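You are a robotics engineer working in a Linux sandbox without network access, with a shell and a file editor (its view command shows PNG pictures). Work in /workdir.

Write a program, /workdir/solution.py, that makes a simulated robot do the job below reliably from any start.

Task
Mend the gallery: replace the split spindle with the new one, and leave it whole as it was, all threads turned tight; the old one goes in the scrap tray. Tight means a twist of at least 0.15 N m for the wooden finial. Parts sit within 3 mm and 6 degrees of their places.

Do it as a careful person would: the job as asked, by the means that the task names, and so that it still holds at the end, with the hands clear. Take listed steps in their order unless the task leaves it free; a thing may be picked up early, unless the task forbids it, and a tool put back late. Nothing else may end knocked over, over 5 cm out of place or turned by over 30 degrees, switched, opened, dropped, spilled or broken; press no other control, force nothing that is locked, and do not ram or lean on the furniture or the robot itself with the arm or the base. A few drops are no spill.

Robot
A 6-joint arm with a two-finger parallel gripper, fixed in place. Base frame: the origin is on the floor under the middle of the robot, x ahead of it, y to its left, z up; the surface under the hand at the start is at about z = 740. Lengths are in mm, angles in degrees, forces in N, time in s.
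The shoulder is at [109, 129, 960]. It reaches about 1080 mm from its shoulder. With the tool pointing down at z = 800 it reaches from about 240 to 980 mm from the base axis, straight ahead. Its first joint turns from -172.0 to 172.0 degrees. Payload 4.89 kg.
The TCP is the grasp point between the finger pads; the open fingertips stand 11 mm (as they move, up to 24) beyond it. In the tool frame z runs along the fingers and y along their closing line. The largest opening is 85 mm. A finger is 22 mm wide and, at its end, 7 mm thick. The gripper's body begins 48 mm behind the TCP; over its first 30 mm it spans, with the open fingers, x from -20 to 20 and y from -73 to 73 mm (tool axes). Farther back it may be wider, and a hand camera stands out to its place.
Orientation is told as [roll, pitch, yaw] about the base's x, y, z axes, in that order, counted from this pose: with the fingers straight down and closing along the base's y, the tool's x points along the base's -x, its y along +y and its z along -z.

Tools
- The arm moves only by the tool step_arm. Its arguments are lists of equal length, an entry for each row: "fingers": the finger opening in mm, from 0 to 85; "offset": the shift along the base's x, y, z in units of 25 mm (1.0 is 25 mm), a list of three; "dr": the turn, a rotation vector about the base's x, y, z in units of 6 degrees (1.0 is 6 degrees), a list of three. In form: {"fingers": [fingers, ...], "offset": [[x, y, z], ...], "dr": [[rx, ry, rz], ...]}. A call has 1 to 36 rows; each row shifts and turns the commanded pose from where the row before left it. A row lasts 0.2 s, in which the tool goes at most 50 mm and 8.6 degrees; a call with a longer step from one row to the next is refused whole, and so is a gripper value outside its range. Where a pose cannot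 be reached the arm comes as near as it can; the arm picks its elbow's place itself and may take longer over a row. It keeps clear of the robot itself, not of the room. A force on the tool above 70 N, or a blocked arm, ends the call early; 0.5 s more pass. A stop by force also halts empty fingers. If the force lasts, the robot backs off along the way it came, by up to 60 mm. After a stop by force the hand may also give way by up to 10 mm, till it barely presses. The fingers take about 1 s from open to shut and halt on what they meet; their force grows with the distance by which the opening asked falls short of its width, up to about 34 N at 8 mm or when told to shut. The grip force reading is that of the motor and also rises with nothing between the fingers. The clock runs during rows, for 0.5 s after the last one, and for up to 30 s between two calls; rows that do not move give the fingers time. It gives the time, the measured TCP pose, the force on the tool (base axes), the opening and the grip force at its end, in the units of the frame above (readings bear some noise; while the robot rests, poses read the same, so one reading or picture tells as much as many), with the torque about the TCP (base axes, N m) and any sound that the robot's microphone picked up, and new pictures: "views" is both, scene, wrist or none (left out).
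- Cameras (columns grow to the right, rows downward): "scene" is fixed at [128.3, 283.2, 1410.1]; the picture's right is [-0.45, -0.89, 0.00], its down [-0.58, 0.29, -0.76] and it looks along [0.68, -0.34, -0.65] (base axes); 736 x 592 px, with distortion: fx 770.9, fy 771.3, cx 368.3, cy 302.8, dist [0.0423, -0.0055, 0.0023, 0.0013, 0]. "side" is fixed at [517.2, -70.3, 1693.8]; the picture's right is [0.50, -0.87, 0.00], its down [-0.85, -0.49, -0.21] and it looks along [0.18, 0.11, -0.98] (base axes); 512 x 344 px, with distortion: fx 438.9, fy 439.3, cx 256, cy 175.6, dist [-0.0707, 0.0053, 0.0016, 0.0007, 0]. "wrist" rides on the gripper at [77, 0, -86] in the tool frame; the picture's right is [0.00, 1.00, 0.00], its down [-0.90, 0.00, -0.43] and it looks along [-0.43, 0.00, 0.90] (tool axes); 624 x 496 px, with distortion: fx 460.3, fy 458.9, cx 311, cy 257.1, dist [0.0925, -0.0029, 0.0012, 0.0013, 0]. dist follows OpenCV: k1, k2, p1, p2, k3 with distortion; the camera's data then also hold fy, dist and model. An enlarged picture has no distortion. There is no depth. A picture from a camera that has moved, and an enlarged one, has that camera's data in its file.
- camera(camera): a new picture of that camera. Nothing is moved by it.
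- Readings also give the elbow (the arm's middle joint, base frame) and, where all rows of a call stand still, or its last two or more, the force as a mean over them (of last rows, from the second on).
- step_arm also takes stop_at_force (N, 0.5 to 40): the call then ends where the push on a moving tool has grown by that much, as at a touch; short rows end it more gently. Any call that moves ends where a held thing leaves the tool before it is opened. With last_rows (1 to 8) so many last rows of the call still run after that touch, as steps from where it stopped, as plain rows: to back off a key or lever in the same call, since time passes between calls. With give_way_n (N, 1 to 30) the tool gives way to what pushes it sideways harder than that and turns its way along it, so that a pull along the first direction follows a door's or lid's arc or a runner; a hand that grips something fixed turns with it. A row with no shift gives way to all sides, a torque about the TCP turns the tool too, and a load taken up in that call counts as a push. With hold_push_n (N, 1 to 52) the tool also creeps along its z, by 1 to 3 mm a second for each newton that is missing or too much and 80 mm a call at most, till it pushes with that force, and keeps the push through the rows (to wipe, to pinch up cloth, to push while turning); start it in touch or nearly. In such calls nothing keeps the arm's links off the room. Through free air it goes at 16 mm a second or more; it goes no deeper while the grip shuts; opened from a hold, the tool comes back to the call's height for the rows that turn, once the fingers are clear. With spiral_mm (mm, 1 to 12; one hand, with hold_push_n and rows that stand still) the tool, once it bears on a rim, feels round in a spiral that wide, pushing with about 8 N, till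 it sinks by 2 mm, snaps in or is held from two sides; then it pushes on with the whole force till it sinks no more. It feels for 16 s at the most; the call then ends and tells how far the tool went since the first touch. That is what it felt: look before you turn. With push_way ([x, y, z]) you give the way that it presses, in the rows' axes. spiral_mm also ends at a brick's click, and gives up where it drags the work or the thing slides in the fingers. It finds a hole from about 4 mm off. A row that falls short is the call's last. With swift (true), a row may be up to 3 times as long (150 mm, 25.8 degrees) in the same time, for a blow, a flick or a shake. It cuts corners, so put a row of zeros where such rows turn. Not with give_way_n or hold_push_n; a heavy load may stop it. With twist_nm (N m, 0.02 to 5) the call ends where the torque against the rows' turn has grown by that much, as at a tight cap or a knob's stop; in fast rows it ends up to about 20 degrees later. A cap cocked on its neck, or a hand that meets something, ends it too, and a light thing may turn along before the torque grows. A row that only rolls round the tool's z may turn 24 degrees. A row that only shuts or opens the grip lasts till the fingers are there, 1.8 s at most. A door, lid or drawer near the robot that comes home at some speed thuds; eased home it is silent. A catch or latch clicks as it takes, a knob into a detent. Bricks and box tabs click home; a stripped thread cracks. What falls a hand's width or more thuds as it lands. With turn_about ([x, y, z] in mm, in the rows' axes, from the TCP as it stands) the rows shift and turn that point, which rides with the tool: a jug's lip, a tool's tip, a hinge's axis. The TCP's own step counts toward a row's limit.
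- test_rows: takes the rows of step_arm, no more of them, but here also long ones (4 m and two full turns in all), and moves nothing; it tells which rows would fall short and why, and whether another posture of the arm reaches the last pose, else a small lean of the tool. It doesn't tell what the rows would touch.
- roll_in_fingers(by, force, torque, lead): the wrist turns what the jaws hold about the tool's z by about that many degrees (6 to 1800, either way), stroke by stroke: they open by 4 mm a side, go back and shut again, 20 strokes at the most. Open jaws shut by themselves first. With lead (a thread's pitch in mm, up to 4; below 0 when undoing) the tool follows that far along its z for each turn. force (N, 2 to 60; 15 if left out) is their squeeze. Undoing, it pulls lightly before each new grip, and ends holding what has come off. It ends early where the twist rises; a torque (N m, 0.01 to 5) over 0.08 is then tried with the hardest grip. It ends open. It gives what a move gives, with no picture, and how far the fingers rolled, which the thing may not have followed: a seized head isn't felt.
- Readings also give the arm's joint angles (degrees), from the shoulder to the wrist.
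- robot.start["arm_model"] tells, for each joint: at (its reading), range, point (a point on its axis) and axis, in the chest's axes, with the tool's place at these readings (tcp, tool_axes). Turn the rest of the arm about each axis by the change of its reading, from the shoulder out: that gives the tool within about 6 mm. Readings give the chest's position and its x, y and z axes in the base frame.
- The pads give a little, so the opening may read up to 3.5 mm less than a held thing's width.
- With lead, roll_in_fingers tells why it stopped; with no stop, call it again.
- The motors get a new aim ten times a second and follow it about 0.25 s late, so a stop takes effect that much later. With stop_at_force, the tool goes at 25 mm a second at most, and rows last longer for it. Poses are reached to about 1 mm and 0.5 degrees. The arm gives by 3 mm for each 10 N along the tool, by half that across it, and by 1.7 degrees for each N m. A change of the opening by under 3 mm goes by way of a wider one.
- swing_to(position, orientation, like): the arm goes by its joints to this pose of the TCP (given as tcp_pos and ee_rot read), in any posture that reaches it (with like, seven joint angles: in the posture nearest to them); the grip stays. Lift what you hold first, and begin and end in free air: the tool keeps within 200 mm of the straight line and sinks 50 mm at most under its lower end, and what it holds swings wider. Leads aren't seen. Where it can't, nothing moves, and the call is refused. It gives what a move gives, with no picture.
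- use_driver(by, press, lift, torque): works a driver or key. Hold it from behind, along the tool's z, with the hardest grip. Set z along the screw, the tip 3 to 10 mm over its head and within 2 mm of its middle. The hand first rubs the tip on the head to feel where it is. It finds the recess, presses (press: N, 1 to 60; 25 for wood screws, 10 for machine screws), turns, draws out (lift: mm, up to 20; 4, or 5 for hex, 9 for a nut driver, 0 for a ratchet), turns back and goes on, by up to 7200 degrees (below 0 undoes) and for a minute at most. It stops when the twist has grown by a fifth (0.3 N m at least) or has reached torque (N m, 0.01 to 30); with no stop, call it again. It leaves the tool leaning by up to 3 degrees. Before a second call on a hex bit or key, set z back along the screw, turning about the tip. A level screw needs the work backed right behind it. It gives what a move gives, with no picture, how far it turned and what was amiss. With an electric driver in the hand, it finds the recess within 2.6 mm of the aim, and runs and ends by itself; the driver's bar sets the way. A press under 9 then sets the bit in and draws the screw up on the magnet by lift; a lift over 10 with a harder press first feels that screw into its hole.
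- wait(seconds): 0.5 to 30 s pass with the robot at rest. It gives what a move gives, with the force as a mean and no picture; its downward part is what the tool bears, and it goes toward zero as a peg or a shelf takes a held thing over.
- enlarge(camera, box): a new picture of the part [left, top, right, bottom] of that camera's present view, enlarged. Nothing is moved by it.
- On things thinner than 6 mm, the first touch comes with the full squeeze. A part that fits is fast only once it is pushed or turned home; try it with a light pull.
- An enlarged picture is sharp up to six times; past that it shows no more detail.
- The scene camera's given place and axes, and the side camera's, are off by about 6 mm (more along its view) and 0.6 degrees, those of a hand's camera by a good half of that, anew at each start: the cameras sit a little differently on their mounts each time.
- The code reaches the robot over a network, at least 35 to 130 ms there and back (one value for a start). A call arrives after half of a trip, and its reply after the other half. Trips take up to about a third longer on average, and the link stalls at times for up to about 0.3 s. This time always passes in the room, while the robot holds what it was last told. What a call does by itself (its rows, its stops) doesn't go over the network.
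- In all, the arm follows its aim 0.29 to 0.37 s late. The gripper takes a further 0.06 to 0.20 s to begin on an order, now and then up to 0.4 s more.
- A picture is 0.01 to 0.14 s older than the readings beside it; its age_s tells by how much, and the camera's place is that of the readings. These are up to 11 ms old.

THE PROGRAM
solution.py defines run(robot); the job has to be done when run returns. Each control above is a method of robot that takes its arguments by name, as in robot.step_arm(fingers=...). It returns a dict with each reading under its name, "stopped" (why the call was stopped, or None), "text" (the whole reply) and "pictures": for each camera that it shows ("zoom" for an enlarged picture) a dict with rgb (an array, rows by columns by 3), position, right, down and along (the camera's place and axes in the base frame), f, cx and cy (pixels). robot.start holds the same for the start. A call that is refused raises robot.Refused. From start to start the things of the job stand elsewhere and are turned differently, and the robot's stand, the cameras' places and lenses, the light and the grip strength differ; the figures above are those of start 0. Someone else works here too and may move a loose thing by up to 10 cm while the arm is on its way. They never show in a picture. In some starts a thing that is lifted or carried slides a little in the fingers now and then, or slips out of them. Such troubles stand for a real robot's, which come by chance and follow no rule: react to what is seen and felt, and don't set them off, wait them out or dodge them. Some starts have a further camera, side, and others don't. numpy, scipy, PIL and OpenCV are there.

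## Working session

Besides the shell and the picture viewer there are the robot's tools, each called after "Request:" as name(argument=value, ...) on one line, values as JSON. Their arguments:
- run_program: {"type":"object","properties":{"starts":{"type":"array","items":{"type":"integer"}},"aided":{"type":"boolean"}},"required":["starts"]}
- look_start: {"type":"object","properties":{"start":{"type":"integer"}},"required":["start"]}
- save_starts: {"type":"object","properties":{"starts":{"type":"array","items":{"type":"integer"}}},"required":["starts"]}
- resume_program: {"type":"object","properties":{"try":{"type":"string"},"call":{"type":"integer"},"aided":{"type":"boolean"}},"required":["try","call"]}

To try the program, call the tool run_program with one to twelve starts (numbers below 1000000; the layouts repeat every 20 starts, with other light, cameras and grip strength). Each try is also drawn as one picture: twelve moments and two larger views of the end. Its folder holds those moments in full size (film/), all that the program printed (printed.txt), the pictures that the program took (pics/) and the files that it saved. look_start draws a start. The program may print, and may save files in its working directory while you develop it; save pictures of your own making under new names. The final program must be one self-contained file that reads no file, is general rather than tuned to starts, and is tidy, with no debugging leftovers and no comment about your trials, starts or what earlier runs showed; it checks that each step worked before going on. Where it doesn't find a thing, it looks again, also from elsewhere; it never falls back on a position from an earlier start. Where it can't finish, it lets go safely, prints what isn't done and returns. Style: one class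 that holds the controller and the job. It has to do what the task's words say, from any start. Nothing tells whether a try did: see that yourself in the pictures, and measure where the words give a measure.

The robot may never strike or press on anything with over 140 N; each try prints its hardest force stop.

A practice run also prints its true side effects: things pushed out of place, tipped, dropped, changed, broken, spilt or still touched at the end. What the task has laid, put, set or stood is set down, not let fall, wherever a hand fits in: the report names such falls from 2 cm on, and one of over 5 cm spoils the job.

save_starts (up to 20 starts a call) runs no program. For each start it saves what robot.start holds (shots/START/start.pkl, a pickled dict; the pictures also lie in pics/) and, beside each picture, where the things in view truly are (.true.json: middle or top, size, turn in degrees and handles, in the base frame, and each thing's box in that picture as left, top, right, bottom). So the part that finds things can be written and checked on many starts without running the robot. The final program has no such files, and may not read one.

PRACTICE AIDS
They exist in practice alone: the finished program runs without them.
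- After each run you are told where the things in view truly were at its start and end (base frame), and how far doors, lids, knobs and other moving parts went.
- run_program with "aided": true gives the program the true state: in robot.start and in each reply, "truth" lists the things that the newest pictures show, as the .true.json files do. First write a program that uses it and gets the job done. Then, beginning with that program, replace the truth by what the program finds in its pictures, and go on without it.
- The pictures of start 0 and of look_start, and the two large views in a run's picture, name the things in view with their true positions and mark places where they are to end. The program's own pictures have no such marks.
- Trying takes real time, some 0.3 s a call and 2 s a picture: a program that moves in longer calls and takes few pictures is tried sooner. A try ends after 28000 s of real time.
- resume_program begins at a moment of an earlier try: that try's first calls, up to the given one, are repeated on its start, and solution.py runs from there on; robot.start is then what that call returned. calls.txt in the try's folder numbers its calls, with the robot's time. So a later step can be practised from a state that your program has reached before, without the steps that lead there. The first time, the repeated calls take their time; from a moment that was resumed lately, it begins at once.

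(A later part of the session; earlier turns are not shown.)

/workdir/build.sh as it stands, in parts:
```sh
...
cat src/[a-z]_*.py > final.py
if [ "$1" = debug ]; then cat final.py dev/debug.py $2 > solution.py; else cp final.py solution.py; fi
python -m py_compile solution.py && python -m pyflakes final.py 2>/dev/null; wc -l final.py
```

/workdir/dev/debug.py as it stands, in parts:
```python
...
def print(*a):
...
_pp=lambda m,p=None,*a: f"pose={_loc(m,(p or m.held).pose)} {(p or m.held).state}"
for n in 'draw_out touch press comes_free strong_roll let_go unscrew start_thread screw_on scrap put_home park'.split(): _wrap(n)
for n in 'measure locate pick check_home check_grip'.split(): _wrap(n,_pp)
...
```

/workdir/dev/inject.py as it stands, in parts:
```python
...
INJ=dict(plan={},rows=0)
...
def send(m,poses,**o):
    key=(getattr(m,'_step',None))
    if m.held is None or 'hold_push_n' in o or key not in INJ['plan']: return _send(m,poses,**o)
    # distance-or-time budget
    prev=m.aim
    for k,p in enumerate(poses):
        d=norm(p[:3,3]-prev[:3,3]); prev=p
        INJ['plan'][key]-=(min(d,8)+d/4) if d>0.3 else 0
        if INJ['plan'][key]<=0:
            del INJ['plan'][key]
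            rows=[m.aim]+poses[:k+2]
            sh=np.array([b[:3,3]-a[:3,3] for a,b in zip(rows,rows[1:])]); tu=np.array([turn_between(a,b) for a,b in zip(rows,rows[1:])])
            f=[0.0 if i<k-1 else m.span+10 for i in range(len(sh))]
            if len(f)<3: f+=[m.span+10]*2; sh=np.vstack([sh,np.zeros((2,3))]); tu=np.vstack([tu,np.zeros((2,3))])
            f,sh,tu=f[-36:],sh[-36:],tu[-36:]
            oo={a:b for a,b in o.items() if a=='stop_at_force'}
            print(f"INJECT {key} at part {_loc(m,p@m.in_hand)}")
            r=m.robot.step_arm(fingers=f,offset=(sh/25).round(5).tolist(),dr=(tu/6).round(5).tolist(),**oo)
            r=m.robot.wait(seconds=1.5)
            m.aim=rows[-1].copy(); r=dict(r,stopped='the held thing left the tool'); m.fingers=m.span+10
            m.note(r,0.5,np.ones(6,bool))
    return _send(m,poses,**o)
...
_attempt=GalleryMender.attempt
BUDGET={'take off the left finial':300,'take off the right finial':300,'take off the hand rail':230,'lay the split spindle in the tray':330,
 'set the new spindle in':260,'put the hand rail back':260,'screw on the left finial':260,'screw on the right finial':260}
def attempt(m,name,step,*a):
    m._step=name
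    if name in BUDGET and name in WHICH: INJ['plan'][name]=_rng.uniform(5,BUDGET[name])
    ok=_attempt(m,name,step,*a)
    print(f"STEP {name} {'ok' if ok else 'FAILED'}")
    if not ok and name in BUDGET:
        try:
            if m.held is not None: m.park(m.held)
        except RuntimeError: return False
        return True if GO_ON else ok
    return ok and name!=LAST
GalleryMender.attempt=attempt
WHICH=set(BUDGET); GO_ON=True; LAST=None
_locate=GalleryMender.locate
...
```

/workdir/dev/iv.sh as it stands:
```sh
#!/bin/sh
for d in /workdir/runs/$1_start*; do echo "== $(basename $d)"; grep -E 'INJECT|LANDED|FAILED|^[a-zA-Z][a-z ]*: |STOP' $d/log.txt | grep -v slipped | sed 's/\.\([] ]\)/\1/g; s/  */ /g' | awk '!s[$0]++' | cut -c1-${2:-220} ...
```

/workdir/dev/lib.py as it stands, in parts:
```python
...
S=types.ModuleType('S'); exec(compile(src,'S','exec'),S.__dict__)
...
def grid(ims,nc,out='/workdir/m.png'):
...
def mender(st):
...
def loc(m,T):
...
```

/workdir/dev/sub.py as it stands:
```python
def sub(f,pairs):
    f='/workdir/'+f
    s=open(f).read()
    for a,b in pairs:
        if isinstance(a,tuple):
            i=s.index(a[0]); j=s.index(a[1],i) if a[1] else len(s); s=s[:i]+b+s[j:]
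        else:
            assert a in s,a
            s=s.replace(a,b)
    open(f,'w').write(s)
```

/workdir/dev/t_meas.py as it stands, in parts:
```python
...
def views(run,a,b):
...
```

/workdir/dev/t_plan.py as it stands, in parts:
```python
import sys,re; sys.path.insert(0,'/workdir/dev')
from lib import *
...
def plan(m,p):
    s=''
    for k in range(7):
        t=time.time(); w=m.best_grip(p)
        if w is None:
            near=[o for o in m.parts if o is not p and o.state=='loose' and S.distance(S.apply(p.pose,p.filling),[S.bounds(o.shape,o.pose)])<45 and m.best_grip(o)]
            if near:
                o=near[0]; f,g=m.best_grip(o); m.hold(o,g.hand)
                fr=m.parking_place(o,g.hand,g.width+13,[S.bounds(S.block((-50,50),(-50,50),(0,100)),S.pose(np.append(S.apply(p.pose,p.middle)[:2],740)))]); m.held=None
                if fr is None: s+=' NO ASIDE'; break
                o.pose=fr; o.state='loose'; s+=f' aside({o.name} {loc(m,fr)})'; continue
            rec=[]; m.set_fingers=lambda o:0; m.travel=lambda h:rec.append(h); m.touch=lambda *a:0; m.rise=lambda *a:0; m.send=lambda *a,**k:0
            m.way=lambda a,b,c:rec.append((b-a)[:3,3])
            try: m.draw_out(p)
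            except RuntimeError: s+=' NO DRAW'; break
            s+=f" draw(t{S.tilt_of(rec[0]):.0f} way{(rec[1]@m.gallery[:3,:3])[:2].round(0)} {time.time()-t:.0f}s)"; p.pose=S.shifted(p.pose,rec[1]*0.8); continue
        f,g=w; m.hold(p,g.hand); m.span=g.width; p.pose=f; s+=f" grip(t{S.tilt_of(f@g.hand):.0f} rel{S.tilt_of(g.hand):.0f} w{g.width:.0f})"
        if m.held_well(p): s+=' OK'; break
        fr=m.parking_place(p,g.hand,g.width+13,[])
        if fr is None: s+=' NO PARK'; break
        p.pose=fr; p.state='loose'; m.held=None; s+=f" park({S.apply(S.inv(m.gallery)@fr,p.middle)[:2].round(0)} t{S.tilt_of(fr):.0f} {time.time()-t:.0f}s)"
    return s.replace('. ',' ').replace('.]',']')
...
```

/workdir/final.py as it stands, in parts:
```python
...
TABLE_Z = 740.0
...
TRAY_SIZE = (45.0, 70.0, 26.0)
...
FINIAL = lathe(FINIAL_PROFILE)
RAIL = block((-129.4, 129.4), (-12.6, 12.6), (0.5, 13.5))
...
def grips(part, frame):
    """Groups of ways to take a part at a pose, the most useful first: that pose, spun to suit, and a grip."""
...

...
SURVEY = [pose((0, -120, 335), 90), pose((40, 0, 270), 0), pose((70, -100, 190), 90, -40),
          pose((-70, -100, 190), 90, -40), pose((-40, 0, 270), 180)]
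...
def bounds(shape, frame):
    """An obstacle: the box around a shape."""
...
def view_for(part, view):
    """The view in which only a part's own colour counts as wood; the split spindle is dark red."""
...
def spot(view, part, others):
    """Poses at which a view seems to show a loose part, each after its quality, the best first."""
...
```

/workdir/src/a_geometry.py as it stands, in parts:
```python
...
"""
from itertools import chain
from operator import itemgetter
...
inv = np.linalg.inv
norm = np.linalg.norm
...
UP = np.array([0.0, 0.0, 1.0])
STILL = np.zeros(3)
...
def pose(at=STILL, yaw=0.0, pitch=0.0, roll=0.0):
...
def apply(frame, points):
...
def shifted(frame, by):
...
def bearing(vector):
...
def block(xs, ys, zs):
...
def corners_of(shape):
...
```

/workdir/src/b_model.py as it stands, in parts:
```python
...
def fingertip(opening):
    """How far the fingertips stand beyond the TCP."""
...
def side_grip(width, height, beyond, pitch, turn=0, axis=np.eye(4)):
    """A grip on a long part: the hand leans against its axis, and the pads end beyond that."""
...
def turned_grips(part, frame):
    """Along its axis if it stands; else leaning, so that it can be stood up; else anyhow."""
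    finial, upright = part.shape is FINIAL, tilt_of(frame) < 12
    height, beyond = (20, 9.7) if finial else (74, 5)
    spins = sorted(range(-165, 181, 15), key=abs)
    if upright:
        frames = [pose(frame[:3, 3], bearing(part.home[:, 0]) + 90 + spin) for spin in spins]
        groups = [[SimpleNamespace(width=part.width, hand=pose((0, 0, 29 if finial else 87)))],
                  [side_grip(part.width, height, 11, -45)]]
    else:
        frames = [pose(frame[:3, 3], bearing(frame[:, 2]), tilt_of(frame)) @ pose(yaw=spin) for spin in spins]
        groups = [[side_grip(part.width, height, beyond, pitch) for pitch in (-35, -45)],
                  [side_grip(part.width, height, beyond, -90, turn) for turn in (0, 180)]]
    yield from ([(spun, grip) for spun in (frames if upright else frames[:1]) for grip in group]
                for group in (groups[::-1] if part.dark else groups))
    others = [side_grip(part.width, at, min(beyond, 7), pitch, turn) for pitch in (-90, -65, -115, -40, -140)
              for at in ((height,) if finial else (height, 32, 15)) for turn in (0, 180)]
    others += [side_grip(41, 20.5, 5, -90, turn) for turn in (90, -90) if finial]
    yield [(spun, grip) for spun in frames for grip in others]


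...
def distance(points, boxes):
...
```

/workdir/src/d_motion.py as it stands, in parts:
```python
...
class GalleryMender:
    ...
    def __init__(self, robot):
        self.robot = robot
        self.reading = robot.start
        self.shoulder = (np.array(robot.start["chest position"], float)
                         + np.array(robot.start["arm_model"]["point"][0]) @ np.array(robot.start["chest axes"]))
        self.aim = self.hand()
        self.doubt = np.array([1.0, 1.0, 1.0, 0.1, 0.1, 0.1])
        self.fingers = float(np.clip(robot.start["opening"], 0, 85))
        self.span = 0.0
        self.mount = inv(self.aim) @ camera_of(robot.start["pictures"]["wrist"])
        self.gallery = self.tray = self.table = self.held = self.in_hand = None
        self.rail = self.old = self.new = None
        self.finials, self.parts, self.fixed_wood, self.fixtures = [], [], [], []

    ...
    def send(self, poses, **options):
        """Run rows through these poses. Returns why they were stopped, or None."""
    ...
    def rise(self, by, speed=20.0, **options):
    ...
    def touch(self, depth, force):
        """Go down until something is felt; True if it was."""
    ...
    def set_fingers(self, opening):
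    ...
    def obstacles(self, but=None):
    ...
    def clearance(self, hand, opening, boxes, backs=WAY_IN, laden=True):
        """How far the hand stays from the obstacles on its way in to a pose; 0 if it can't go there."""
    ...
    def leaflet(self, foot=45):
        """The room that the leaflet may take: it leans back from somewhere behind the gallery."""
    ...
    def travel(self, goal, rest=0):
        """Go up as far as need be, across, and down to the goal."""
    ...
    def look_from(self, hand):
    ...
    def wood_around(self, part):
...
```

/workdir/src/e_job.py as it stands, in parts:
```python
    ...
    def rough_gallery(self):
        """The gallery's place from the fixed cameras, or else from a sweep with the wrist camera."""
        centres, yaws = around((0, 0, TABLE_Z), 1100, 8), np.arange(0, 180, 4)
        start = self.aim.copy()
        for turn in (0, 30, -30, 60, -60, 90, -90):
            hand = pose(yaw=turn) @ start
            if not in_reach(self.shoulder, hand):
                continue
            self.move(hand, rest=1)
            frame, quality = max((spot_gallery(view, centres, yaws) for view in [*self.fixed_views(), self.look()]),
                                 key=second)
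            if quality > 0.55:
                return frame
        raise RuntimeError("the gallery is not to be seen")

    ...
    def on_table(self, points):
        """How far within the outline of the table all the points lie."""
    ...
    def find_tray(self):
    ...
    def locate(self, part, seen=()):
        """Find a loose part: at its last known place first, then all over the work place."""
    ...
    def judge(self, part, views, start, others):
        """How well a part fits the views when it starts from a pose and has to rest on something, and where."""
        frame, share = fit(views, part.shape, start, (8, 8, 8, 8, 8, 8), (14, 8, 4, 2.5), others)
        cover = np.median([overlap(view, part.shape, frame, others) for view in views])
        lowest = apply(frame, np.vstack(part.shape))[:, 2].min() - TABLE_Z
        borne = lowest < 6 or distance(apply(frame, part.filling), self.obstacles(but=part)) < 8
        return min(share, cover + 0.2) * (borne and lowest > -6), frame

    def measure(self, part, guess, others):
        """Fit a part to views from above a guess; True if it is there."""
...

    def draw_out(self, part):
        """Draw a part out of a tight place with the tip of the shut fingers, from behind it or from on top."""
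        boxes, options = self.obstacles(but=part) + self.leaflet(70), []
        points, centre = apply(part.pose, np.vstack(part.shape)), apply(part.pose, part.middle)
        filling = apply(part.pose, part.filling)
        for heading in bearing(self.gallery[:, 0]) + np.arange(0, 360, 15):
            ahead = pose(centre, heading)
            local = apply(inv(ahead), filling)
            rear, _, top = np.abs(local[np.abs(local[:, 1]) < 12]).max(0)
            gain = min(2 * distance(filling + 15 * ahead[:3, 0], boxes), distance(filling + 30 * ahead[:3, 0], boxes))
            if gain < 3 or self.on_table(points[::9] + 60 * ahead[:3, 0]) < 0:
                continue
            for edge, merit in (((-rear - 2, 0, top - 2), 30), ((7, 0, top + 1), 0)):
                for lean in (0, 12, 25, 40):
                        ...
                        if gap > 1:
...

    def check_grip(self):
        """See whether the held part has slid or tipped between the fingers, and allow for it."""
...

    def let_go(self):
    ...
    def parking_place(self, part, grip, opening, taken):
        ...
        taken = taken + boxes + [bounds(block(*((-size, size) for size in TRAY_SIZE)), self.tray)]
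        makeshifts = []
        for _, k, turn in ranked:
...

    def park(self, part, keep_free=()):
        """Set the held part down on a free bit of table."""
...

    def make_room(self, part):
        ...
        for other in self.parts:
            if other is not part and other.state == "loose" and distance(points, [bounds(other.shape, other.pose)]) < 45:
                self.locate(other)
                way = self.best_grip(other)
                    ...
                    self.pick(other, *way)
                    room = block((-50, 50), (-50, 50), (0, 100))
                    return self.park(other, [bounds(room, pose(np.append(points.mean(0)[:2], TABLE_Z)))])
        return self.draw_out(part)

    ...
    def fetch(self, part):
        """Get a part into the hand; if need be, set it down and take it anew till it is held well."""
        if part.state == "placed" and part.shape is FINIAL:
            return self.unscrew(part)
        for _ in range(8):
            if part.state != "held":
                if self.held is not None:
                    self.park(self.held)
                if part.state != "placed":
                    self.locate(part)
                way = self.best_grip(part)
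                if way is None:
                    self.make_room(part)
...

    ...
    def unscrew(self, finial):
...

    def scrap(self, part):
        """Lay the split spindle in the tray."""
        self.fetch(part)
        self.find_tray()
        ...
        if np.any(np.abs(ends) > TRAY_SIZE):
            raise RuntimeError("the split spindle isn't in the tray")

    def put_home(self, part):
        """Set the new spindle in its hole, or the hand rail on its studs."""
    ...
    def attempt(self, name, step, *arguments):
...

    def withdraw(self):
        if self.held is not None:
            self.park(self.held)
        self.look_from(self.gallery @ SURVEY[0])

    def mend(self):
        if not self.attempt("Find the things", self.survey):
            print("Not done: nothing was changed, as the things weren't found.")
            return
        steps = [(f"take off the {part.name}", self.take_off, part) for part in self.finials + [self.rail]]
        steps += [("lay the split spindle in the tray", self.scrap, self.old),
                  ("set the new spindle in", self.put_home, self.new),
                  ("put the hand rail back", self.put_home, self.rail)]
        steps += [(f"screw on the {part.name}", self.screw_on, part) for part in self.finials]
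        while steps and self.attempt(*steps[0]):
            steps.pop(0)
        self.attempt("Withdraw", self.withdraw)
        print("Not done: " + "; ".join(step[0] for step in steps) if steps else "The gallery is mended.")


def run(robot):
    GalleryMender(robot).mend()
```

```bash
cd /workdir && python - <<'EOF'
import sys; sys.path.insert(0,'/workdir/dev')
from sub import sub
sub('src/e_job.py',[(('    def draw_out(','    def check_grip('),
'''    def strokes(self, part, boxes):
        """Level shifts that would bring a part into the open, each after the room that it gains."""
        filling = apply(part.pose, part.filling)
        for heading in bearing(self.gallery[:, 0]) + np.arange(0, 360, 15):
            way = pose(yaw=heading)[:3, 0]
            gain, length = max((min(2 * distance(filling + length / 2 * way, boxes),
                                    distance(filling + length * way, boxes)), length) for length in (16, 23, 30))
            if gain > 3 and self.on_table(apply(part.pose, corners_of(part.shape)) + 2 * length * way) > 0:
                yield gain, length * way

    def draw_out(self, part):
        """Draw a part out of a tight place with the tip of the shut fingers, from behind it or from on top."""
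        boxes, options = self.obstacles(but=part) + self.leaflet(70), []
        for gain, stroke in self.strokes(part, boxes):
            ahead = pose(apply(part.pose, part.middle), bearing(stroke))
            local = apply(inv(ahead) @ part.pose, part.filling)
            rear, _, top = np.abs(local[np.abs(local[:, 1]) < 12]).max(0)
            for (edge, merit), lean, (turn, half) in product((((-rear - 2, 0, top - 2), 12), ((7, 0, top + 1), 0)),
                                                             (0, 12, 25, 40), ((0, 11), (180, 11), (90, 7), (-90, 7))):
                hand = ahead @ pose(edge, pitch=lean) @ pose((-half, 0, fingertip(0)), turn)
                gap = self.clearance(hand, 0, boxes) and self.clearance(shifted(hand, stroke), 0, boxes)
                if gap > 0:
                    options.append((min(gain, 30) + merit - lean / 6, hand, stroke, top))
        if not options:
            raise RuntimeError(f"there is no room to take the {part.name}")
        _, hand, stroke, top = max(options, key=first)
        self.set_fingers(0)
        self.travel(shifted(hand, 25 * UP))
        self.touch(23 + top, 2)
        self.send(self.way(self.aim, shifted(self.aim, stroke), 3), stop_at_force=12)
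        self.rise(40, 8)

''' ),
('''                gap = self.clearance(hand, 0, boxes) and self.clearance(shifted(hand, stroke), 0, boxes)
                if gap > 0:
''','''                if all(self.clearance(shifted(hand, by), 0, boxes) > 1 for by in (STILL, stroke)):
'''),
])
sub('src/a_geometry.py',[('import chain','import chain, product')])
sub('src/b_model.py',[('''    others = [side_grip(part.width, at, min(beyond, 7), pitch, turn) for pitch in (-90, -65, -115, -40, -140)
              for at in ((height,) if finial else (height, 32, 15)) for turn in (0, 180)]
''','''    others = [side_grip(part.width, at, min(beyond, 7), pitch, turn)
              for pitch, turn in ((-90, 0), (-90, 180), (-65, 0), (-115, 180), (-40, 0), (-140, 180))
              for at in ((height,) if finial else (height, 32, 15))]
''')])
sub('dev/t_plan.py',[("rec[1]*0.8","rec[1]")])
EOF
time python dev/t_plan.py 018 '200|(202|205|214)(split|new)'; ./build.sh
```

```text
200 left finial 180 e0.6  grip(t40 rel140 w24) park([  -0 -130] t90 5s) grip(t45 rel45 w24) park([ -80 -130] t0 0s) grip(t0 rel0 w24) OK
202 split spindle 91 e1.0  aside(hand rail [220  -80   -0.8] y-0.0 t0.0) NO DRAW
205 split spindle 91 e0.5  aside(hand rail [   0  -180    -0.7] y-0.0 t0.0) draw(t12 way[  0 -30] 4s) grip(t1 rel90 w13) OK
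205 new spindle 91 e1.1  grip(t48 rel140 w13) park([ -20 -140] t90 4s) grip(t0 rel90 w13) park([ -20 -140] t90 0s) grip(t45 rel45 w13) OK
1427 final.py
real	0m28.815s
user	0m29.017s
sys	0m0.151s
```

```bash
cd /workdir && cat > /tmp/t.py <<'EOF'
import sys,re; sys.path.insert(0,'/workdir/dev')
from lib import *
from t_meas import events,views,true_of
V=views('018_start202',289,299)[-3:]; m=mender(V[-1][1]); p=m.old
m.views_of=lambda *a:[v[0] for v in V]
oth=m.wood_around(p); g=S.spot(S.view_for(p,V[2][0]),p,oth)[0][1]; m.measure(p,g,oth); print(loc(m,p.pose), S.apply(S.inv(m.gallery)@p.pose,[0,0,92]), loc(m,m.tray),[loc(m,q.pose) for q in m.parts])
m.rail.pose=m.gallery@S.pose((220,-80,0))
boxes=m.obstacles(but=p)+m.leaflet(70)
for g,s in m.strokes(p,boxes): print(g,s@m.gallery[:3,:3])
grid([cv2.imread(f'/workdir/runs/018_start202/v299.png')],1)
EOF
python /tmp/t.py
```

```text
[-61.2 -45.    3.9] y-0.4 t87.0 [ 30.21 -53.85   8.61] [ -81.5 -135.5    0. ] y9.9 t0.0 ['[  -0.5 -139.9   -0.6] y179.7 t0.2', '[ 139.2 -140.1    1. ] y90.0 t0.0', '[109.5 -79.4   0.3] y0.1 t0.6', '[-61.2 -45.    3.9] y-0.4 t87.0', '[-160.4 -119.7    8. ] y-0.0 t0.0']
```

View /workdir/m.png

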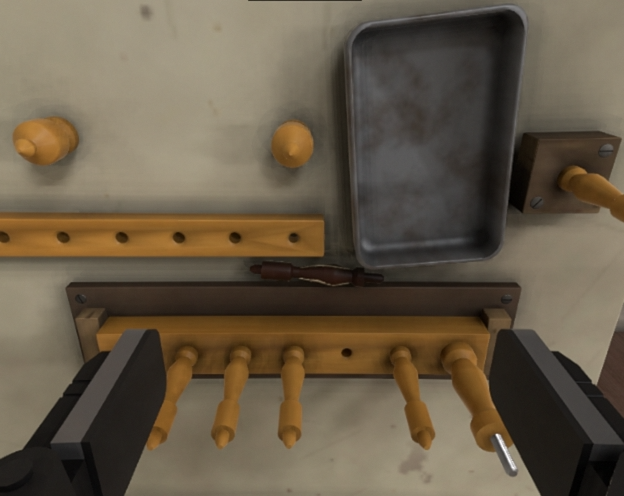

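```bash
cd /workdir && python - <<'EOF'
import sys; sys.path.insert(0,'/workdir/dev')
from sub import sub
sub('src/e_job.py',[
('for length in (16, 23, 30))','for length in (16, 23, 30, 45))'),
('''    def scrap(self, part):
        """Lay the split spindle in the tray."""
''','''    def in_tray(self, part):
        self.locate(part)
        self.find_tray()
        return np.all(np.abs(apply(inv(self.tray) @ part.pose, [(0, 0, 0), (0, 0, 92)])) < TRAY_SIZE)

    def scrap(self, part):
        """Lay the split spindle in the tray, unless it is seen to lie there."""
        if part.state == "loose" and self.in_tray(part):
            return
'''),
(('''        self.locate(part)
        self.find_tray()
        ends =''','            raise RuntimeError("the split spindle isn'),'        if not self.in_tray(part):\n'),
(('    def withdraw(','def run(robot)'),'''    def withdraw(self):
        if self.held is not None and not self.attempt("Empty the hand", self.park, self.held) and self.held is not None:
            self.touch(self.aim[2, 3] - TABLE_Z, 3)
            self.let_go()
        self.look_from(self.gallery @ SURVEY[0])

    def mend(self):
        if not self.attempt("Find the things", self.survey):
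            print("Not done: nothing was changed, as the things weren't found.")
            return
        chain_of_steps = [(f"take off the {part.name}", self.take_off, part) for part in self.finials + [self.rail]]
        chain_of_steps += [("take out the split spindle", self.take_out, self.old),
                           ("set the new spindle in", self.put_home, self.new),
                           ("put the hand rail back", self.put_home, self.rail)]
        last_steps = [(f"screw on the {part.name}", self.screw_on, part) for part in self.finials]
        last_steps += [("have the split spindle in the tray", self.scrap, self.old)]
        while chain_of_steps and self.attempt(*chain_of_steps[0]):
            chain_of_steps.pop(0)
        undone = chain_of_steps + [step for step in last_steps if chain_of_steps or not self.attempt(*step)]
        self.attempt("Withdraw", self.withdraw)
        print("Not done: " + "; ".join(step[0] for step in undone) if undone else "The gallery is mended.")


'''),
('''    def put_home(self, part):''','''    def take_out(self, part):
        """Scrap the split spindle; once it is out of its hole, the repair can go on even if that fails."""
        self.attempt(f"lay the {part.name} in the tray", self.scrap, part)
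        if norm((part.pose - part.home)[:3, 3]) < 5:
            raise RuntimeError(f"the {part.name} is still in its place")

    def put_home(self, part):'''),
('''        if part.state == "placed" and part.shape is FINIAL:
            return self.unscrew(part)
        for _ in range(8):
            if part.state != "held":
                if self.held is not None:
                    self.park(self.held)
''','''        if self.held not in (None, part):
            self.park(self.held)
        if part.state == "placed" and part.shape is FINIAL:
            return self.unscrew(part)
        for _ in range(8):
            if part.state != "held":
'''),
('if self.held not in (None, part):','if self.held is not None and self.held is not part:'),
(('        makeshifts = []','    def park('),'''        best = (0, None)
        for _, k, turn in ranked:
            frame = shifted(frames[turn], apply(self.gallery, spots[k]) * (1, 1, 0))
            room = self.on_table(apply(frame, corners)) + (6 if part.shape is RAIL else -11)
            if room > best[0]:
                room = min(room, distance(apply(frame, part.filling), taken))
            if room > best[0]:
                room = min(room, 1.4 * self.clearance(shifted(frame @ grip, 2 * UP), opening, boxes))
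            if room > 14 and any(self.clearance(spun @ again.hand, opening, boxes, laden=False) > 8
                                 for spun, again in next(grips(part, frame))[:4]):
                return frame
            best = max(best, (min(room, 14), frame), key=first)
        return best[1]

'''),
])
sub('dev/inject.py',[
("        INJ['plan'][key]-=(min(d,8)+d/4) if d>0.3 else 0\n","        INJ['plan'][key]-=(min(d,8)+d/4) if d>0.3 and apply(p@m.in_hand,m.held.middle)[2]>TABLE_Z+MINH else 0\n"),
("_rng.uniform(5,BUDGET[name])","_rng.uniform(5,BUDGET[name]*SCALE)"),
("WHICH=set(BUDGET); GO_ON=True; LAST=None","WHICH=set(BUDGET); GO_ON=False; LAST=None; MINH=90; SCALE=0.4"),
("    m._step=name\n","    m._step=name\n    if name in BUDGET and getattr(m,'_seen',None)==name: return _attempt(m,name,step,*a)\n    m._seen=name\n"),
("    if not ok and name in BUDGET:","    if not ok and name in BUDGET and GO_ON:"),
])
sub('dev/debug.py',[("'draw_out touch","'make_room draw_out touch")])
sub('dev/iv.sh',[("grep -v slipped","grep -v -e slipped -e 'STOP.*torque' -e 'STOP.*it sank' -e INJECT")])
EOF
python dev/t_plan.py 018 '(202|205)(split|new)'; ./build.sh debug dev/inject.py
```

```text
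202 split spindle 91 e1.0  aside(hand rail [220  -80   -0.8] y-0.0 t0.0) draw(t12 way[ 43 -12] 1s) aside(hand rail [230  -80   -0.8] y-0.0 t0.0) aside(hand rail [230  -80   -0.8] y-0.0 t0.0) aside(hand rail [230  -80   -0.8] y-0.0 t0.0) aside(hand rail [230  -80   -0.8] y-0.0 t0.0) aside(hand rail [230  -80   -0.8] y-0.0 t0.0)
205 split spindle 91 e0.5  aside(hand rail [   0  -180    -0.7] y-0.0 t0.0) draw(t12 way[  0 -45] 4s) grip(t1 rel90 w13) OK
205 new spindle 91 e1.1  grip(t48 rel140 w13) park([ -20 -140] t90 4s) grip(t0 rel90 w13) park([ -20 -140] t90 0s) grip(t45 rel45 w13) OK
1442 final.py
```

Request:
run_program(starts=[220,221,223,226,228,229,232,238], aided=true)

```text
start 220: the program ran to its end; ended at 292 s after 226 calls; force stops 0; side effects: none; picture: runs/019_start220/film.png
truly, at the start (base frame, mm): spindle middle [639.0, 146.0, 803.0], turned -45.0 degrees; spindle middle [491.0, 124.0, 794.0], turned -45.0 degrees; spindle middle [689.0, 95.0, 803.0], turned -45.0 degrees; spindle middle [715.0, 70.0, 803.0], turned -45.0 degrees; spindle middle [740.0, 45.0, 803.0], turned -45.0 degrees; gallery hand rail middle [689.0, 95.0, 848.0], turned -45.0 degrees; wooden finial middle [612.0, 173.0, 875.0], turned -45.0 degrees; wooden finial middle [767.0, 18.0, 875.0], turned -45.0 degrees; split spindle middle [664.0, 121.0, 803.0], turned -45.0 degrees; scrap tray top [810.0, -124.0, 744.0], turned -45.0 degrees; gallery leaflet middle [908.0, 177.0, 873.0], turned -61.0 degrees
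truly, at the end (base frame, mm): spindle middle [639.0, 146.0, 803.0], turned -45.0 degrees; spindle middle [491.0, 124.0, 794.0], turned -45.0 degrees; spindle middle [689.0, 95.0, 803.0], turned -45.0 degrees; spindle middle [715.0, 70.0, 803.0], turned -45.0 degrees; spindle middle [740.0, 45.0, 803.0], turned -45.0 degrees; gallery hand rail middle [689.0, 95.0, 848.0], turned -45.0 degrees; wooden finial middle [612.0, 173.0, 875.0], turned -45.0 degrees; wooden finial middle [767.0, 18.0, 875.0], turned -45.0 degrees; split spindle middle [664.0, 121.0, 803.0], turned -45.0 degrees; scrap tray top [810.0, -124.0, 744.0], turned -45.0 degrees; gallery leaflet middle [908.0, 177.0, 873.0], turned -61.0 degrees; scrap tray middle [810.0, -124.0, 753.0], turned -45.0 degrees
Not done: nothing was changed, as the things weren't found.

start 221: the program ran to its end; ended at 493 s after 367 calls; force stops 0; side effects: none; picture: runs/019_start221/film.png
truly, at the start (base frame, mm): spindle middle [198.0, 655.0, 803.0], turned 0.0 degrees; spindle middle [110.0, 535.0, 794.0], turned 0.0 degrees; spindle middle [270.0, 655.0, 803.0], turned 0.0 degrees; spindle middle [306.0, 655.0, 803.0], turned 0.0 degrees; spindle middle [342.0, 655.0, 803.0], turned 0.0 degrees; gallery hand rail middle [270.0, 655.0, 848.0], turned 0.0 degrees; wooden finial middle [160.0, 655.0, 875.0], turned 0.0 degrees; wooden finial middle [380.0, 655.0, 875.0], turned 0.0 degrees; split spindle middle [234.0, 655.0, 803.0], turned 0.0 degrees; scrap tray top [420.0, 569.0, 744.0], turned -86.0 degrees
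truly, at the end (base frame, mm): spindle middle [198.0, 655.0, 803.0], turned 0.0 degrees; spindle middle [110.0, 535.0, 794.0], turned 0.0 degrees; spindle middle [270.0, 655.0, 803.0], turned 0.0 degrees; spindle middle [306.0, 655.0, 803.0], turned 0.0 degrees; spindle middle [342.0, 655.0, 803.0], turned 0.0 degrees; gallery hand rail middle [270.0, 655.0, 848.0], turned 0.0 degrees; wooden finial middle [160.0, 655.0, 875.0], turned 0.0 degrees; wooden finial middle [380.0, 655.0, 875.0], turned 0.0 degrees; split spindle middle [234.0, 655.0, 803.0], turned 0.0 degrees; scrap tray top [420.0, 569.0, 744.0], turned -86.0 degrees; gallery leaflet middle [437.0, 867.0, 873.0], turned -14.0 degrees; scrap tray middle [420.0, 569.0, 753.0], turned -86.0 degrees
truly, parts that move: left pull-out support slides from 0 (shut) to 260 (open) mm: 0 at the start, 0 to 0 on the way, 0 at the end
Not done: nothing was changed, as the things weren't found.

start 223: the program ran to its end; ended at 100 s after 76 calls; force stops 0; side effects: none; picture: runs/019_start223/film.png
truly, at the start (base frame, mm): spindle middle [639.0, 76.0, 803.0], turned -45.0 degrees; spindle middle [491.0, 53.0, 794.0], turned -45.0 degrees; spindle middle [689.0, 25.0, 803.0], turned -45.0 degrees; spindle middle [715.0, -1.0, 803.0], turned -45.0 degrees; spindle middle [740.0, -26.0, 803.0], turned -45.0 degrees; gallery hand rail middle [689.0, 25.0, 848.0], turned -45.0 degrees; wooden finial middle [612.0, 103.0, 875.0], turned -45.0 degrees; wooden finial middle [767.0, -53.0, 875.0], turned -45.0 degrees; split spindle middle [664.0, 50.0, 803.0], turned -45.0 degrees; scrap tray top [827.0, -129.0, 744.0], turned 129.0 degrees; gallery leaflet middle [898.0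, 103.0, 873.0], turned -40.0 degrees
truly, at the end (base frame, mm): spindle middle [639.0, 76.0, 803.0], turned -45.0 degrees; spindle middle [491.0, 53.0, 794.0], turned -45.0 degrees; spindle middle [689.0, 25.0, 803.0], turned -45.0 degrees; spindle middle [715.0, -1.0, 803.0], turned -45.0 degrees; spindle middle [740.0, -26.0, 803.0], turned -45.0 degrees; gallery hand rail middle [689.0, 25.0, 848.0], turned -45.0 degrees; wooden finial middle [612.0, 103.0, 875.0], turned -45.0 degrees; wooden finial middle [767.0, -53.0, 875.0], turned -45.0 degrees; split spindle middle [664.0, 50.0, 803.0], turned -45.0 degrees; scrap tray top [827.0, -129.0, 744.0], turned 129.0 degrees; gallery leaflet middle [898.0, 103.0, 873.0], turned -40.0 degrees; scrap tray middle [827.0, -129.0, 753.0], turned 129.0 degrees
Not done: nothing was changed, as the things weren't found.

start 226: the program ran to its end; ended at 463 s after 340 calls; force stops 0; side effects: none; picture: runs/019_start226/film.png
truly, at the start (base frame, mm): spindle middle [398.0, 705.0, 803.0], turned 0.0 degrees; spindle middle [310.0, 585.0, 794.0], turned 0.0 degrees; spindle middle [470.0, 705.0, 803.0], turned 0.0 degrees; spindle middle [506.0, 705.0, 803.0], turned 0.0 degrees; spindle middle [542.0, 705.0, 803.0], turned 0.0 degrees; gallery hand rail middle [470.0, 705.0, 848.0], turned 0.0 degrees; wooden finial middle [360.0, 705.0, 875.0], turned 0.0 degrees; wooden finial middle [580.0, 705.0, 875.0], turned 0.0 degrees; split spindle middle [434.0, 705.0, 803.0], turned 0.0 degrees; scrap tray top [710.0, 635.0, 744.0], turned 0.0 degrees
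truly, at the end (base frame, mm): spindle middle [398.0, 705.0, 803.0], turned 0.0 degrees; spindle middle [310.0, 585.0, 794.0], turned 0.0 degrees; spindle middle [470.0, 705.0, 803.0], turned 0.0 degrees; spindle middle [506.0, 705.0, 803.0], turned 0.0 degrees; spindle middle [542.0, 705.0, 803.0], turned 0.0 degrees; gallery hand rail middle [470.0, 705.0, 848.0], turned 0.0 degrees; wooden finial middle [360.0, 705.0, 875.0], turned 0.0 degrees; wooden finial middle [580.0, 705.0, 875.0], turned 0.0 degrees; split spindle middle [434.0, 705.0, 803.0], turned 0.0 degrees; scrap tray top [710.0, 635.0, 744.0], turned 0.0 degrees; scrap tray middle [710.0, 635.0, 753.0], turned 0.0 degrees; gallery leaflet middle [622.0, 970.0, 873.0], turned 16.0 degrees
truly, parts that move: door lever turns from 0 (shut) to 40 (open) degrees: -0 at the start, -0 to -0 on the way, -0 at the end
Not done: nothing was changed, as the things weren't found.

start 228: the program ran to its end; ended at 95 s after 76 calls; force stops 0; side effects: none; picture: runs/019_start228/film.png
truly, at the start (base frame, mm): spindle middle [709.0, 217.0, 803.0], turned -45.0 degrees; spindle middle [562.0, 194.0, 794.0], turned -45.0 degrees; spindle middle [760.0, 166.0, 803.0], turned -45.0 degrees; spindle middle [786.0, 141.0, 803.0], turned -45.0 degrees; spindle middle [811.0, 115.0, 803.0], turned -45.0 degrees; gallery hand rail middle [760.0, 166.0, 848.0], turned -45.0 degrees; wooden finial middle [682.0, 244.0, 875.0], turned -45.0 degrees; wooden finial middle [838.0, 88.0, 875.0], turned -45.0 degrees; split spindle middle [735.0, 192.0, 803.0], turned -45.0 degrees; scrap tray top [880.0, -53.0, 744.0], turned -45.0 degrees
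truly, at the end (base frame, mm): spindle middle [709.0, 217.0, 803.0], turned -45.0 degrees; spindle middle [562.0, 194.0, 794.0], turned -45.0 degrees; spindle middle [760.0, 166.0, 803.0], turned -45.0 degrees; spindle middle [786.0, 141.0, 803.0], turned -45.0 degrees; spindle middle [811.0, 115.0, 803.0], turned -45.0 degrees; gallery hand rail middle [760.0, 166.0, 848.0], turned -45.0 degrees; wooden finial middle [682.0, 244.0, 875.0], turned -45.0 degrees; wooden finial middle [838.0, 88.0, 875.0], turned -45.0 degrees; split spindle middle [735.0, 192.0, 803.0], turned -45.0 degrees; scrap tray top [880.0, -53.0, 744.0], turned -45.0 degrees; gallery leaflet middle [979.0, 281.0, 873.0], turned -28.0 degrees; scrap tray middle [880.0, -53.0, 753.0], turned -45.0 degrees
Not done: nothing was changed, as the things weren't found.

start 229: the program ran to its end; ended at 397 s after 303 calls; force stops 0; side effects: none; picture: runs/019_start229/film.png
truly, at the start (base frame, mm): spindle middle [348.0, 605.0, 803.0], turned 0.0 degrees; spindle middle [260.0, 485.0, 794.0], turned 0.0 degrees; spindle middle [420.0, 605.0, 803.0], turned 0.0 degrees; spindle middle [456.0, 605.0, 803.0], turned 0.0 degrees; spindle middle [492.0, 605.0, 803.0], turned 0.0 degrees; gallery hand rail middle [420.0, 605.0, 848.0], turned 0.0 degrees; wooden finial middle [310.0, 605.0, 875.0], turned 0.0 degrees; wooden finial middle [530.0, 605.0, 875.0], turned 0.0 degrees; split spindle middle [384.0, 605.0, 803.0], turned 0.0 degrees; scrap tray top [422.0, 487.0, 744.0], turned 100.0 degrees; scrap tray middle [422.0, 487.0, 753.0], turned 100.0 degrees
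truly, at the end (base frame, mm): spindle middle [348.0, 605.0, 803.0], turned 0.0 degrees; spindle middle [260.0, 485.0, 794.0], turned 0.0 degrees; spindle middle [420.0, 605.0, 803.0], turned 0.0 degrees; spindle middle [456.0, 605.0, 803.0], turned 0.0 degrees; spindle middle [492.0, 605.0, 803.0], turned 0.0 degrees; gallery hand rail middle [420.0, 605.0, 848.0], turned 0.0 degrees; wooden finial middle [310.0, 605.0, 875.0], turned 0.0 degrees; wooden finial middle [530.0, 605.0, 875.0], turned 0.0 degrees; split spindle middle [384.0, 605.0, 803.0], turned 0.0 degrees; scrap tray top [422.0, 487.0, 744.0], turned 100.0 degrees; scrap tray middle [422.0, 487.0, 753.0], turned 100.0 degrees; gallery leaflet middle [506.0, 930.0, 873.0], turned 0.0 degrees
Not done: nothing was changed, as the things weren't found.

start 232: the program ran to its end; ended at 500 s after 358 calls; force stops 0; side effects: none; picture: runs/019_start232/film.png
truly, at the start (base frame, mm): spindle middle [505.0, -348.0, 803.0], turned -90.0 degrees; spindle middle [385.0, -260.0, 794.0], turned -90.0 degrees; spindle middle [505.0, -420.0, 803.0], turned -90.0 degrees; spindle middle [505.0, -456.0, 803.0], turned -90.0 degrees; spindle middle [505.0, -492.0, 803.0], turned -90.0 degrees; gallery hand rail middle [505.0, -420.0, 848.0], turned -90.0 degrees; wooden finial middle [505.0, -310.0, 875.0], turned -90.0 degrees; wooden finial middle [505.0, -530.0, 875.0], turned -90.0 degrees; split spindle middle [505.0, -384.0, 803.0], turned -90.0 degrees; scrap tray top [393.0, -477.0, 744.0], turned -14.0 degrees; scrap tray middle [393.0, -477.0, 753.0], turned -14.0 degrees
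truly, at the end (base frame, mm): spindle middle [505.0, -348.0, 803.0], turned -90.0 degrees; spindle middle [385.0, -260.0, 794.0], turned -90.0 degrees; spindle middle [505.0, -420.0, 803.0], turned -90.0 degrees; spindle middle [505.0, -456.0, 803.0], turned -90.0 degrees; spindle middle [505.0, -492.0, 803.0], turned -90.0 degrees; gallery hand rail middle [505.0, -420.0, 848.0], turned -90.0 degrees; wooden finial middle [505.0, -310.0, 875.0], turned -90.0 degrees; wooden finial middle [505.0, -530.0, 875.0], turned -90.0 degrees; split spindle middle [505.0, -384.0, 803.0], turned -90.0 degrees; scrap tray top [393.0, -477.0, 744.0], turned -14.0 degrees; gallery leaflet middle [726.0, -543.0, 873.0], turned -94.0 degrees; scrap tray middle [393.0, -477.0, 753.0], turned -14.0 degrees; safety goggles middle [845.0, -940.0, 777.0], turned -75.0 degrees
truly, parts that move: door lever turns from 0 (shut) to 40 (open) degrees: -0 at the start, -0 to -0 on the way, -0 at the end
Not done: nothing was changed, as the things weren't found.

start 238: the program ran to its end; ended at 527 s after 370 calls; force stops 0; side effects: none; picture: runs/019_start238/film.png
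truly, at the start (base frame, mm): spindle middle [298.0, 655.0, 803.0], turned 0.0 degrees; spindle middle [210.0, 535.0, 794.0], turned 0.0 degrees; spindle middle [370.0, 655.0, 803.0], turned 0.0 degrees; spindle middle [406.0, 655.0, 803.0], turned 0.0 degrees; spindle middle [442.0, 655.0, 803.0], turned 0.0 degrees; gallery hand rail middle [370.0, 655.0, 848.0], turned 0.0 degrees; wooden finial middle [260.0, 655.0, 875.0], turned 0.0 degrees; wooden finial middle [480.0, 655.0, 875.0], turned 0.0 degrees; split spindle middle [334.0, 655.0, 803.0], turned 0.0 degrees; scrap tray top [610.0, 585.0, 744.0], turned 0.0 degrees
truly, at the end (base frame, mm): spindle middle [298.0, 655.0, 803.0], turned 0.0 degrees; spindle middle [210.0, 535.0, 794.0], turned 0.0 degrees; spindle middle [370.0, 655.0, 803.0], turned 0.0 degrees; spindle middle [406.0, 655.0, 803.0], turned 0.0 degrees; spindle middle [442.0, 655.0, 803.0], turned 0.0 degrees; gallery hand rail middle [370.0, 655.0, 848.0], turned 0.0 degrees; wooden finial middle [260.0, 655.0, 875.0], turned 0.0 degrees; wooden finial middle [480.0, 655.0, 875.0], turned 0.0 degrees; split spindle middle [334.0, 655.0, 803.0], turned 0.0 degrees; scrap tray top [610.0, 585.0, 744.0], turned 0.0 degrees; scrap tray middle [610.0, 585.0, 753.0], turned 0.0 degrees; gallery leaflet middle [449.0, 877.0, 873.0], turned -12.0 degrees
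Not done: nothing was changed, as the things weren't found.
```

```bash
cd /workdir && head -22 runs/019_start223/log.txt | cut -c1-200; echo; grep -E '^[A-Z]' runs/019_start22[038]/log.txt | sort | uniq -c
```

```text
      fit share=0.89 moved=[0.4 4.3 1. ] turn=[ 0.   0.  -0.2]
      fit share=0.98 moved=[ 2.1 -4.   9.5] turn=[ 0.3 -0.3 -2.6]
      fit share=0.98 moved=[-1.  -3.5  9.6] turn=[ 0.3 -0.3  0.5]
      fit share=0.98 moved=[-4.7 -4.3  9.6] turn=[ 0.3 -0.3 -0.1]
      fit share=0.98 moved=[-0.  -0.   9.5] turn=[ 0.3 -0.2 -0.3]
      fit share=0.16 moved=[-8.1 -7.5 17.2] turn=[ 2.4 -1.   2.3]
      fit share=0.10 moved=[-0.4 -0.7  8.1] turn=[ 1.5 -2.4  2.6]
  measure['new spindle', '', ''] t=37.0 call=25 hand=[-164.3 -188.4  199. ] y90.0 t0.1 o=85.0 F=[-0.5 -0.5  0.7] r=False pose=[-36.  -0.  17.] y-0.0 t0.0 lost cpu=1.5
      fit share=0.97 moved=[-1.6 -1.6  8.7] turn=[ 0.2 -0.2  0.9]
      fit share=0.97 moved=[-0.8 -3.5  8.8] turn=[ 0.3 -0.2 -0.2]
      fit share=0.98 moved=[-4.2 -3.9  8.7] turn=[ 0.2 -0.2  0. ]
      fit share=0.98 moved=[-0.   0.   8.7] turn=[ 0.2 -0.1 -0.8]
      fit share=0.16 moved=[-7.8 -7.5 16.1] turn=[  3.   -0.5 -12. ]
      fit share=0.11 moved=[-0.6 -0.9  7.2] turn=[  2.3  -2.  -10.8]
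  measure['new spindle', '', ''] t=59.5 call=43 hand=[-160.8 -186.8  200.3] y90.0 t0.2 o=85.0 F=[-0.5  0.7 -0.6] r=False pose=[-36.  -0.  17.] y-0.0 t0.0 lost cpu=1.4
      fit share=0.39 moved=[-13.8 -10.   -2.5] turn=[ 0.5 -0.3 -0.1]
      fit share=0.63 moved=[  4.3   8.1 -12.2] turn=[ 3.9 -6.9 -1.9]
      fit share=0.41 moved=[-5.6 -5.8 18.5] turn=[-0.4 -2.8 -4.2]
      fit share=0.04 moved=[-5.8 -3.2 -0.4] turn=[-0.2  1.9  0.1]
      fit share=0.32 moved=[-13.2  -7.8  13.9] turn=[ 0.1 -3.8  0.9]
      fit share=0.25 moved=[-6.4 -4.2  6. ] turn=[ 2.5 -0.4  1.2]
  measure['new spindle', '', ''] t=74.5 call=55 hand=[239.2  88.7 199.1] y89.9 t0.1 o=85.0 F=[-0.2 -0.2  0. ] r=False pose=[-36.  -0.  17.] y-0.0 t0.0 lost cpu=2.2

      2 runs/019_start220/log.txt:Find the things: the gallery is not to be seen
      3 runs/019_start220/log.txt:Find the things: the new spindle is not to be seen
      1 runs/019_start220/log.txt:Not done: nothing was changed, as the things weren't found.
      1 runs/019_start220/log.txt:STEP Find the things FAILED
      4 runs/019_start223/log.txt:Find the things: the gallery is not to be seen
      1 runs/019_start223/log.txt:Find the things: the new spindle is not to be seen
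      1 runs/019_start223/log.txt:Not done: nothing was changed, as the things weren't found.
      1 runs/019_start223/log.txt:STEP Find the things FAILED
      4 runs/019_start228/log.txt:Find the things: the gallery is not to be seen
      1 runs/019_start228/log.txt:Find the things: the new spindle is not to be seen
      1 runs/019_start228/log.txt:Not done: nothing was changed, as the things weren't found.
      1 runs/019_start228/log.txt:STEP Find the things FAILED
```

```bash
cd /workdir && python - <<'EOF'
import sys; sys.path.insert(0,'/workdir/dev')
from sub import sub
sub('src/e_job.py',[
('borne = lowest < 6 or','borne = lowest < 12 or'),
('''        start = self.aim.copy()
        for turn in (0, 30, -30, 60, -60, 90, -90):
            hand = pose(yaw=turn) @ start
''','''        for turn in (0, 30, -30, 60, -60, 90, -90):
            hand = pose(yaw=turn) @ shifted(self.start, max(TABLE_Z + 335 - self.start[2, 3], 0) * UP)
'''),
('''            if other is not part and other.state == "loose" and distance(points, [bounds(other.shape, other.pose)]) < 45:
''','''            if other is not part and other.state == "loose" and distance(points, [bounds(other.shape, other.pose)]) < 35:
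'''),
('''                    room = block((-50, 50), (-50, 50), (0, 100))
                    return self.park(other, [bounds(room, pose(np.append(points.mean(0)[:2], TABLE_Z)))])
''','''                    return self.park(other, [bounds([corners_of(part.shape) + 40 * side for side in (-1, 1)], part.pose)])
'''),
])
sub('src/d_motion.py',[('        self.aim = self.hand()\n','        self.start, self.aim = self.hand(), self.hand()\n')])
EOF
./build.sh debug dev/inject.py
```

```text
1440 final.py
```

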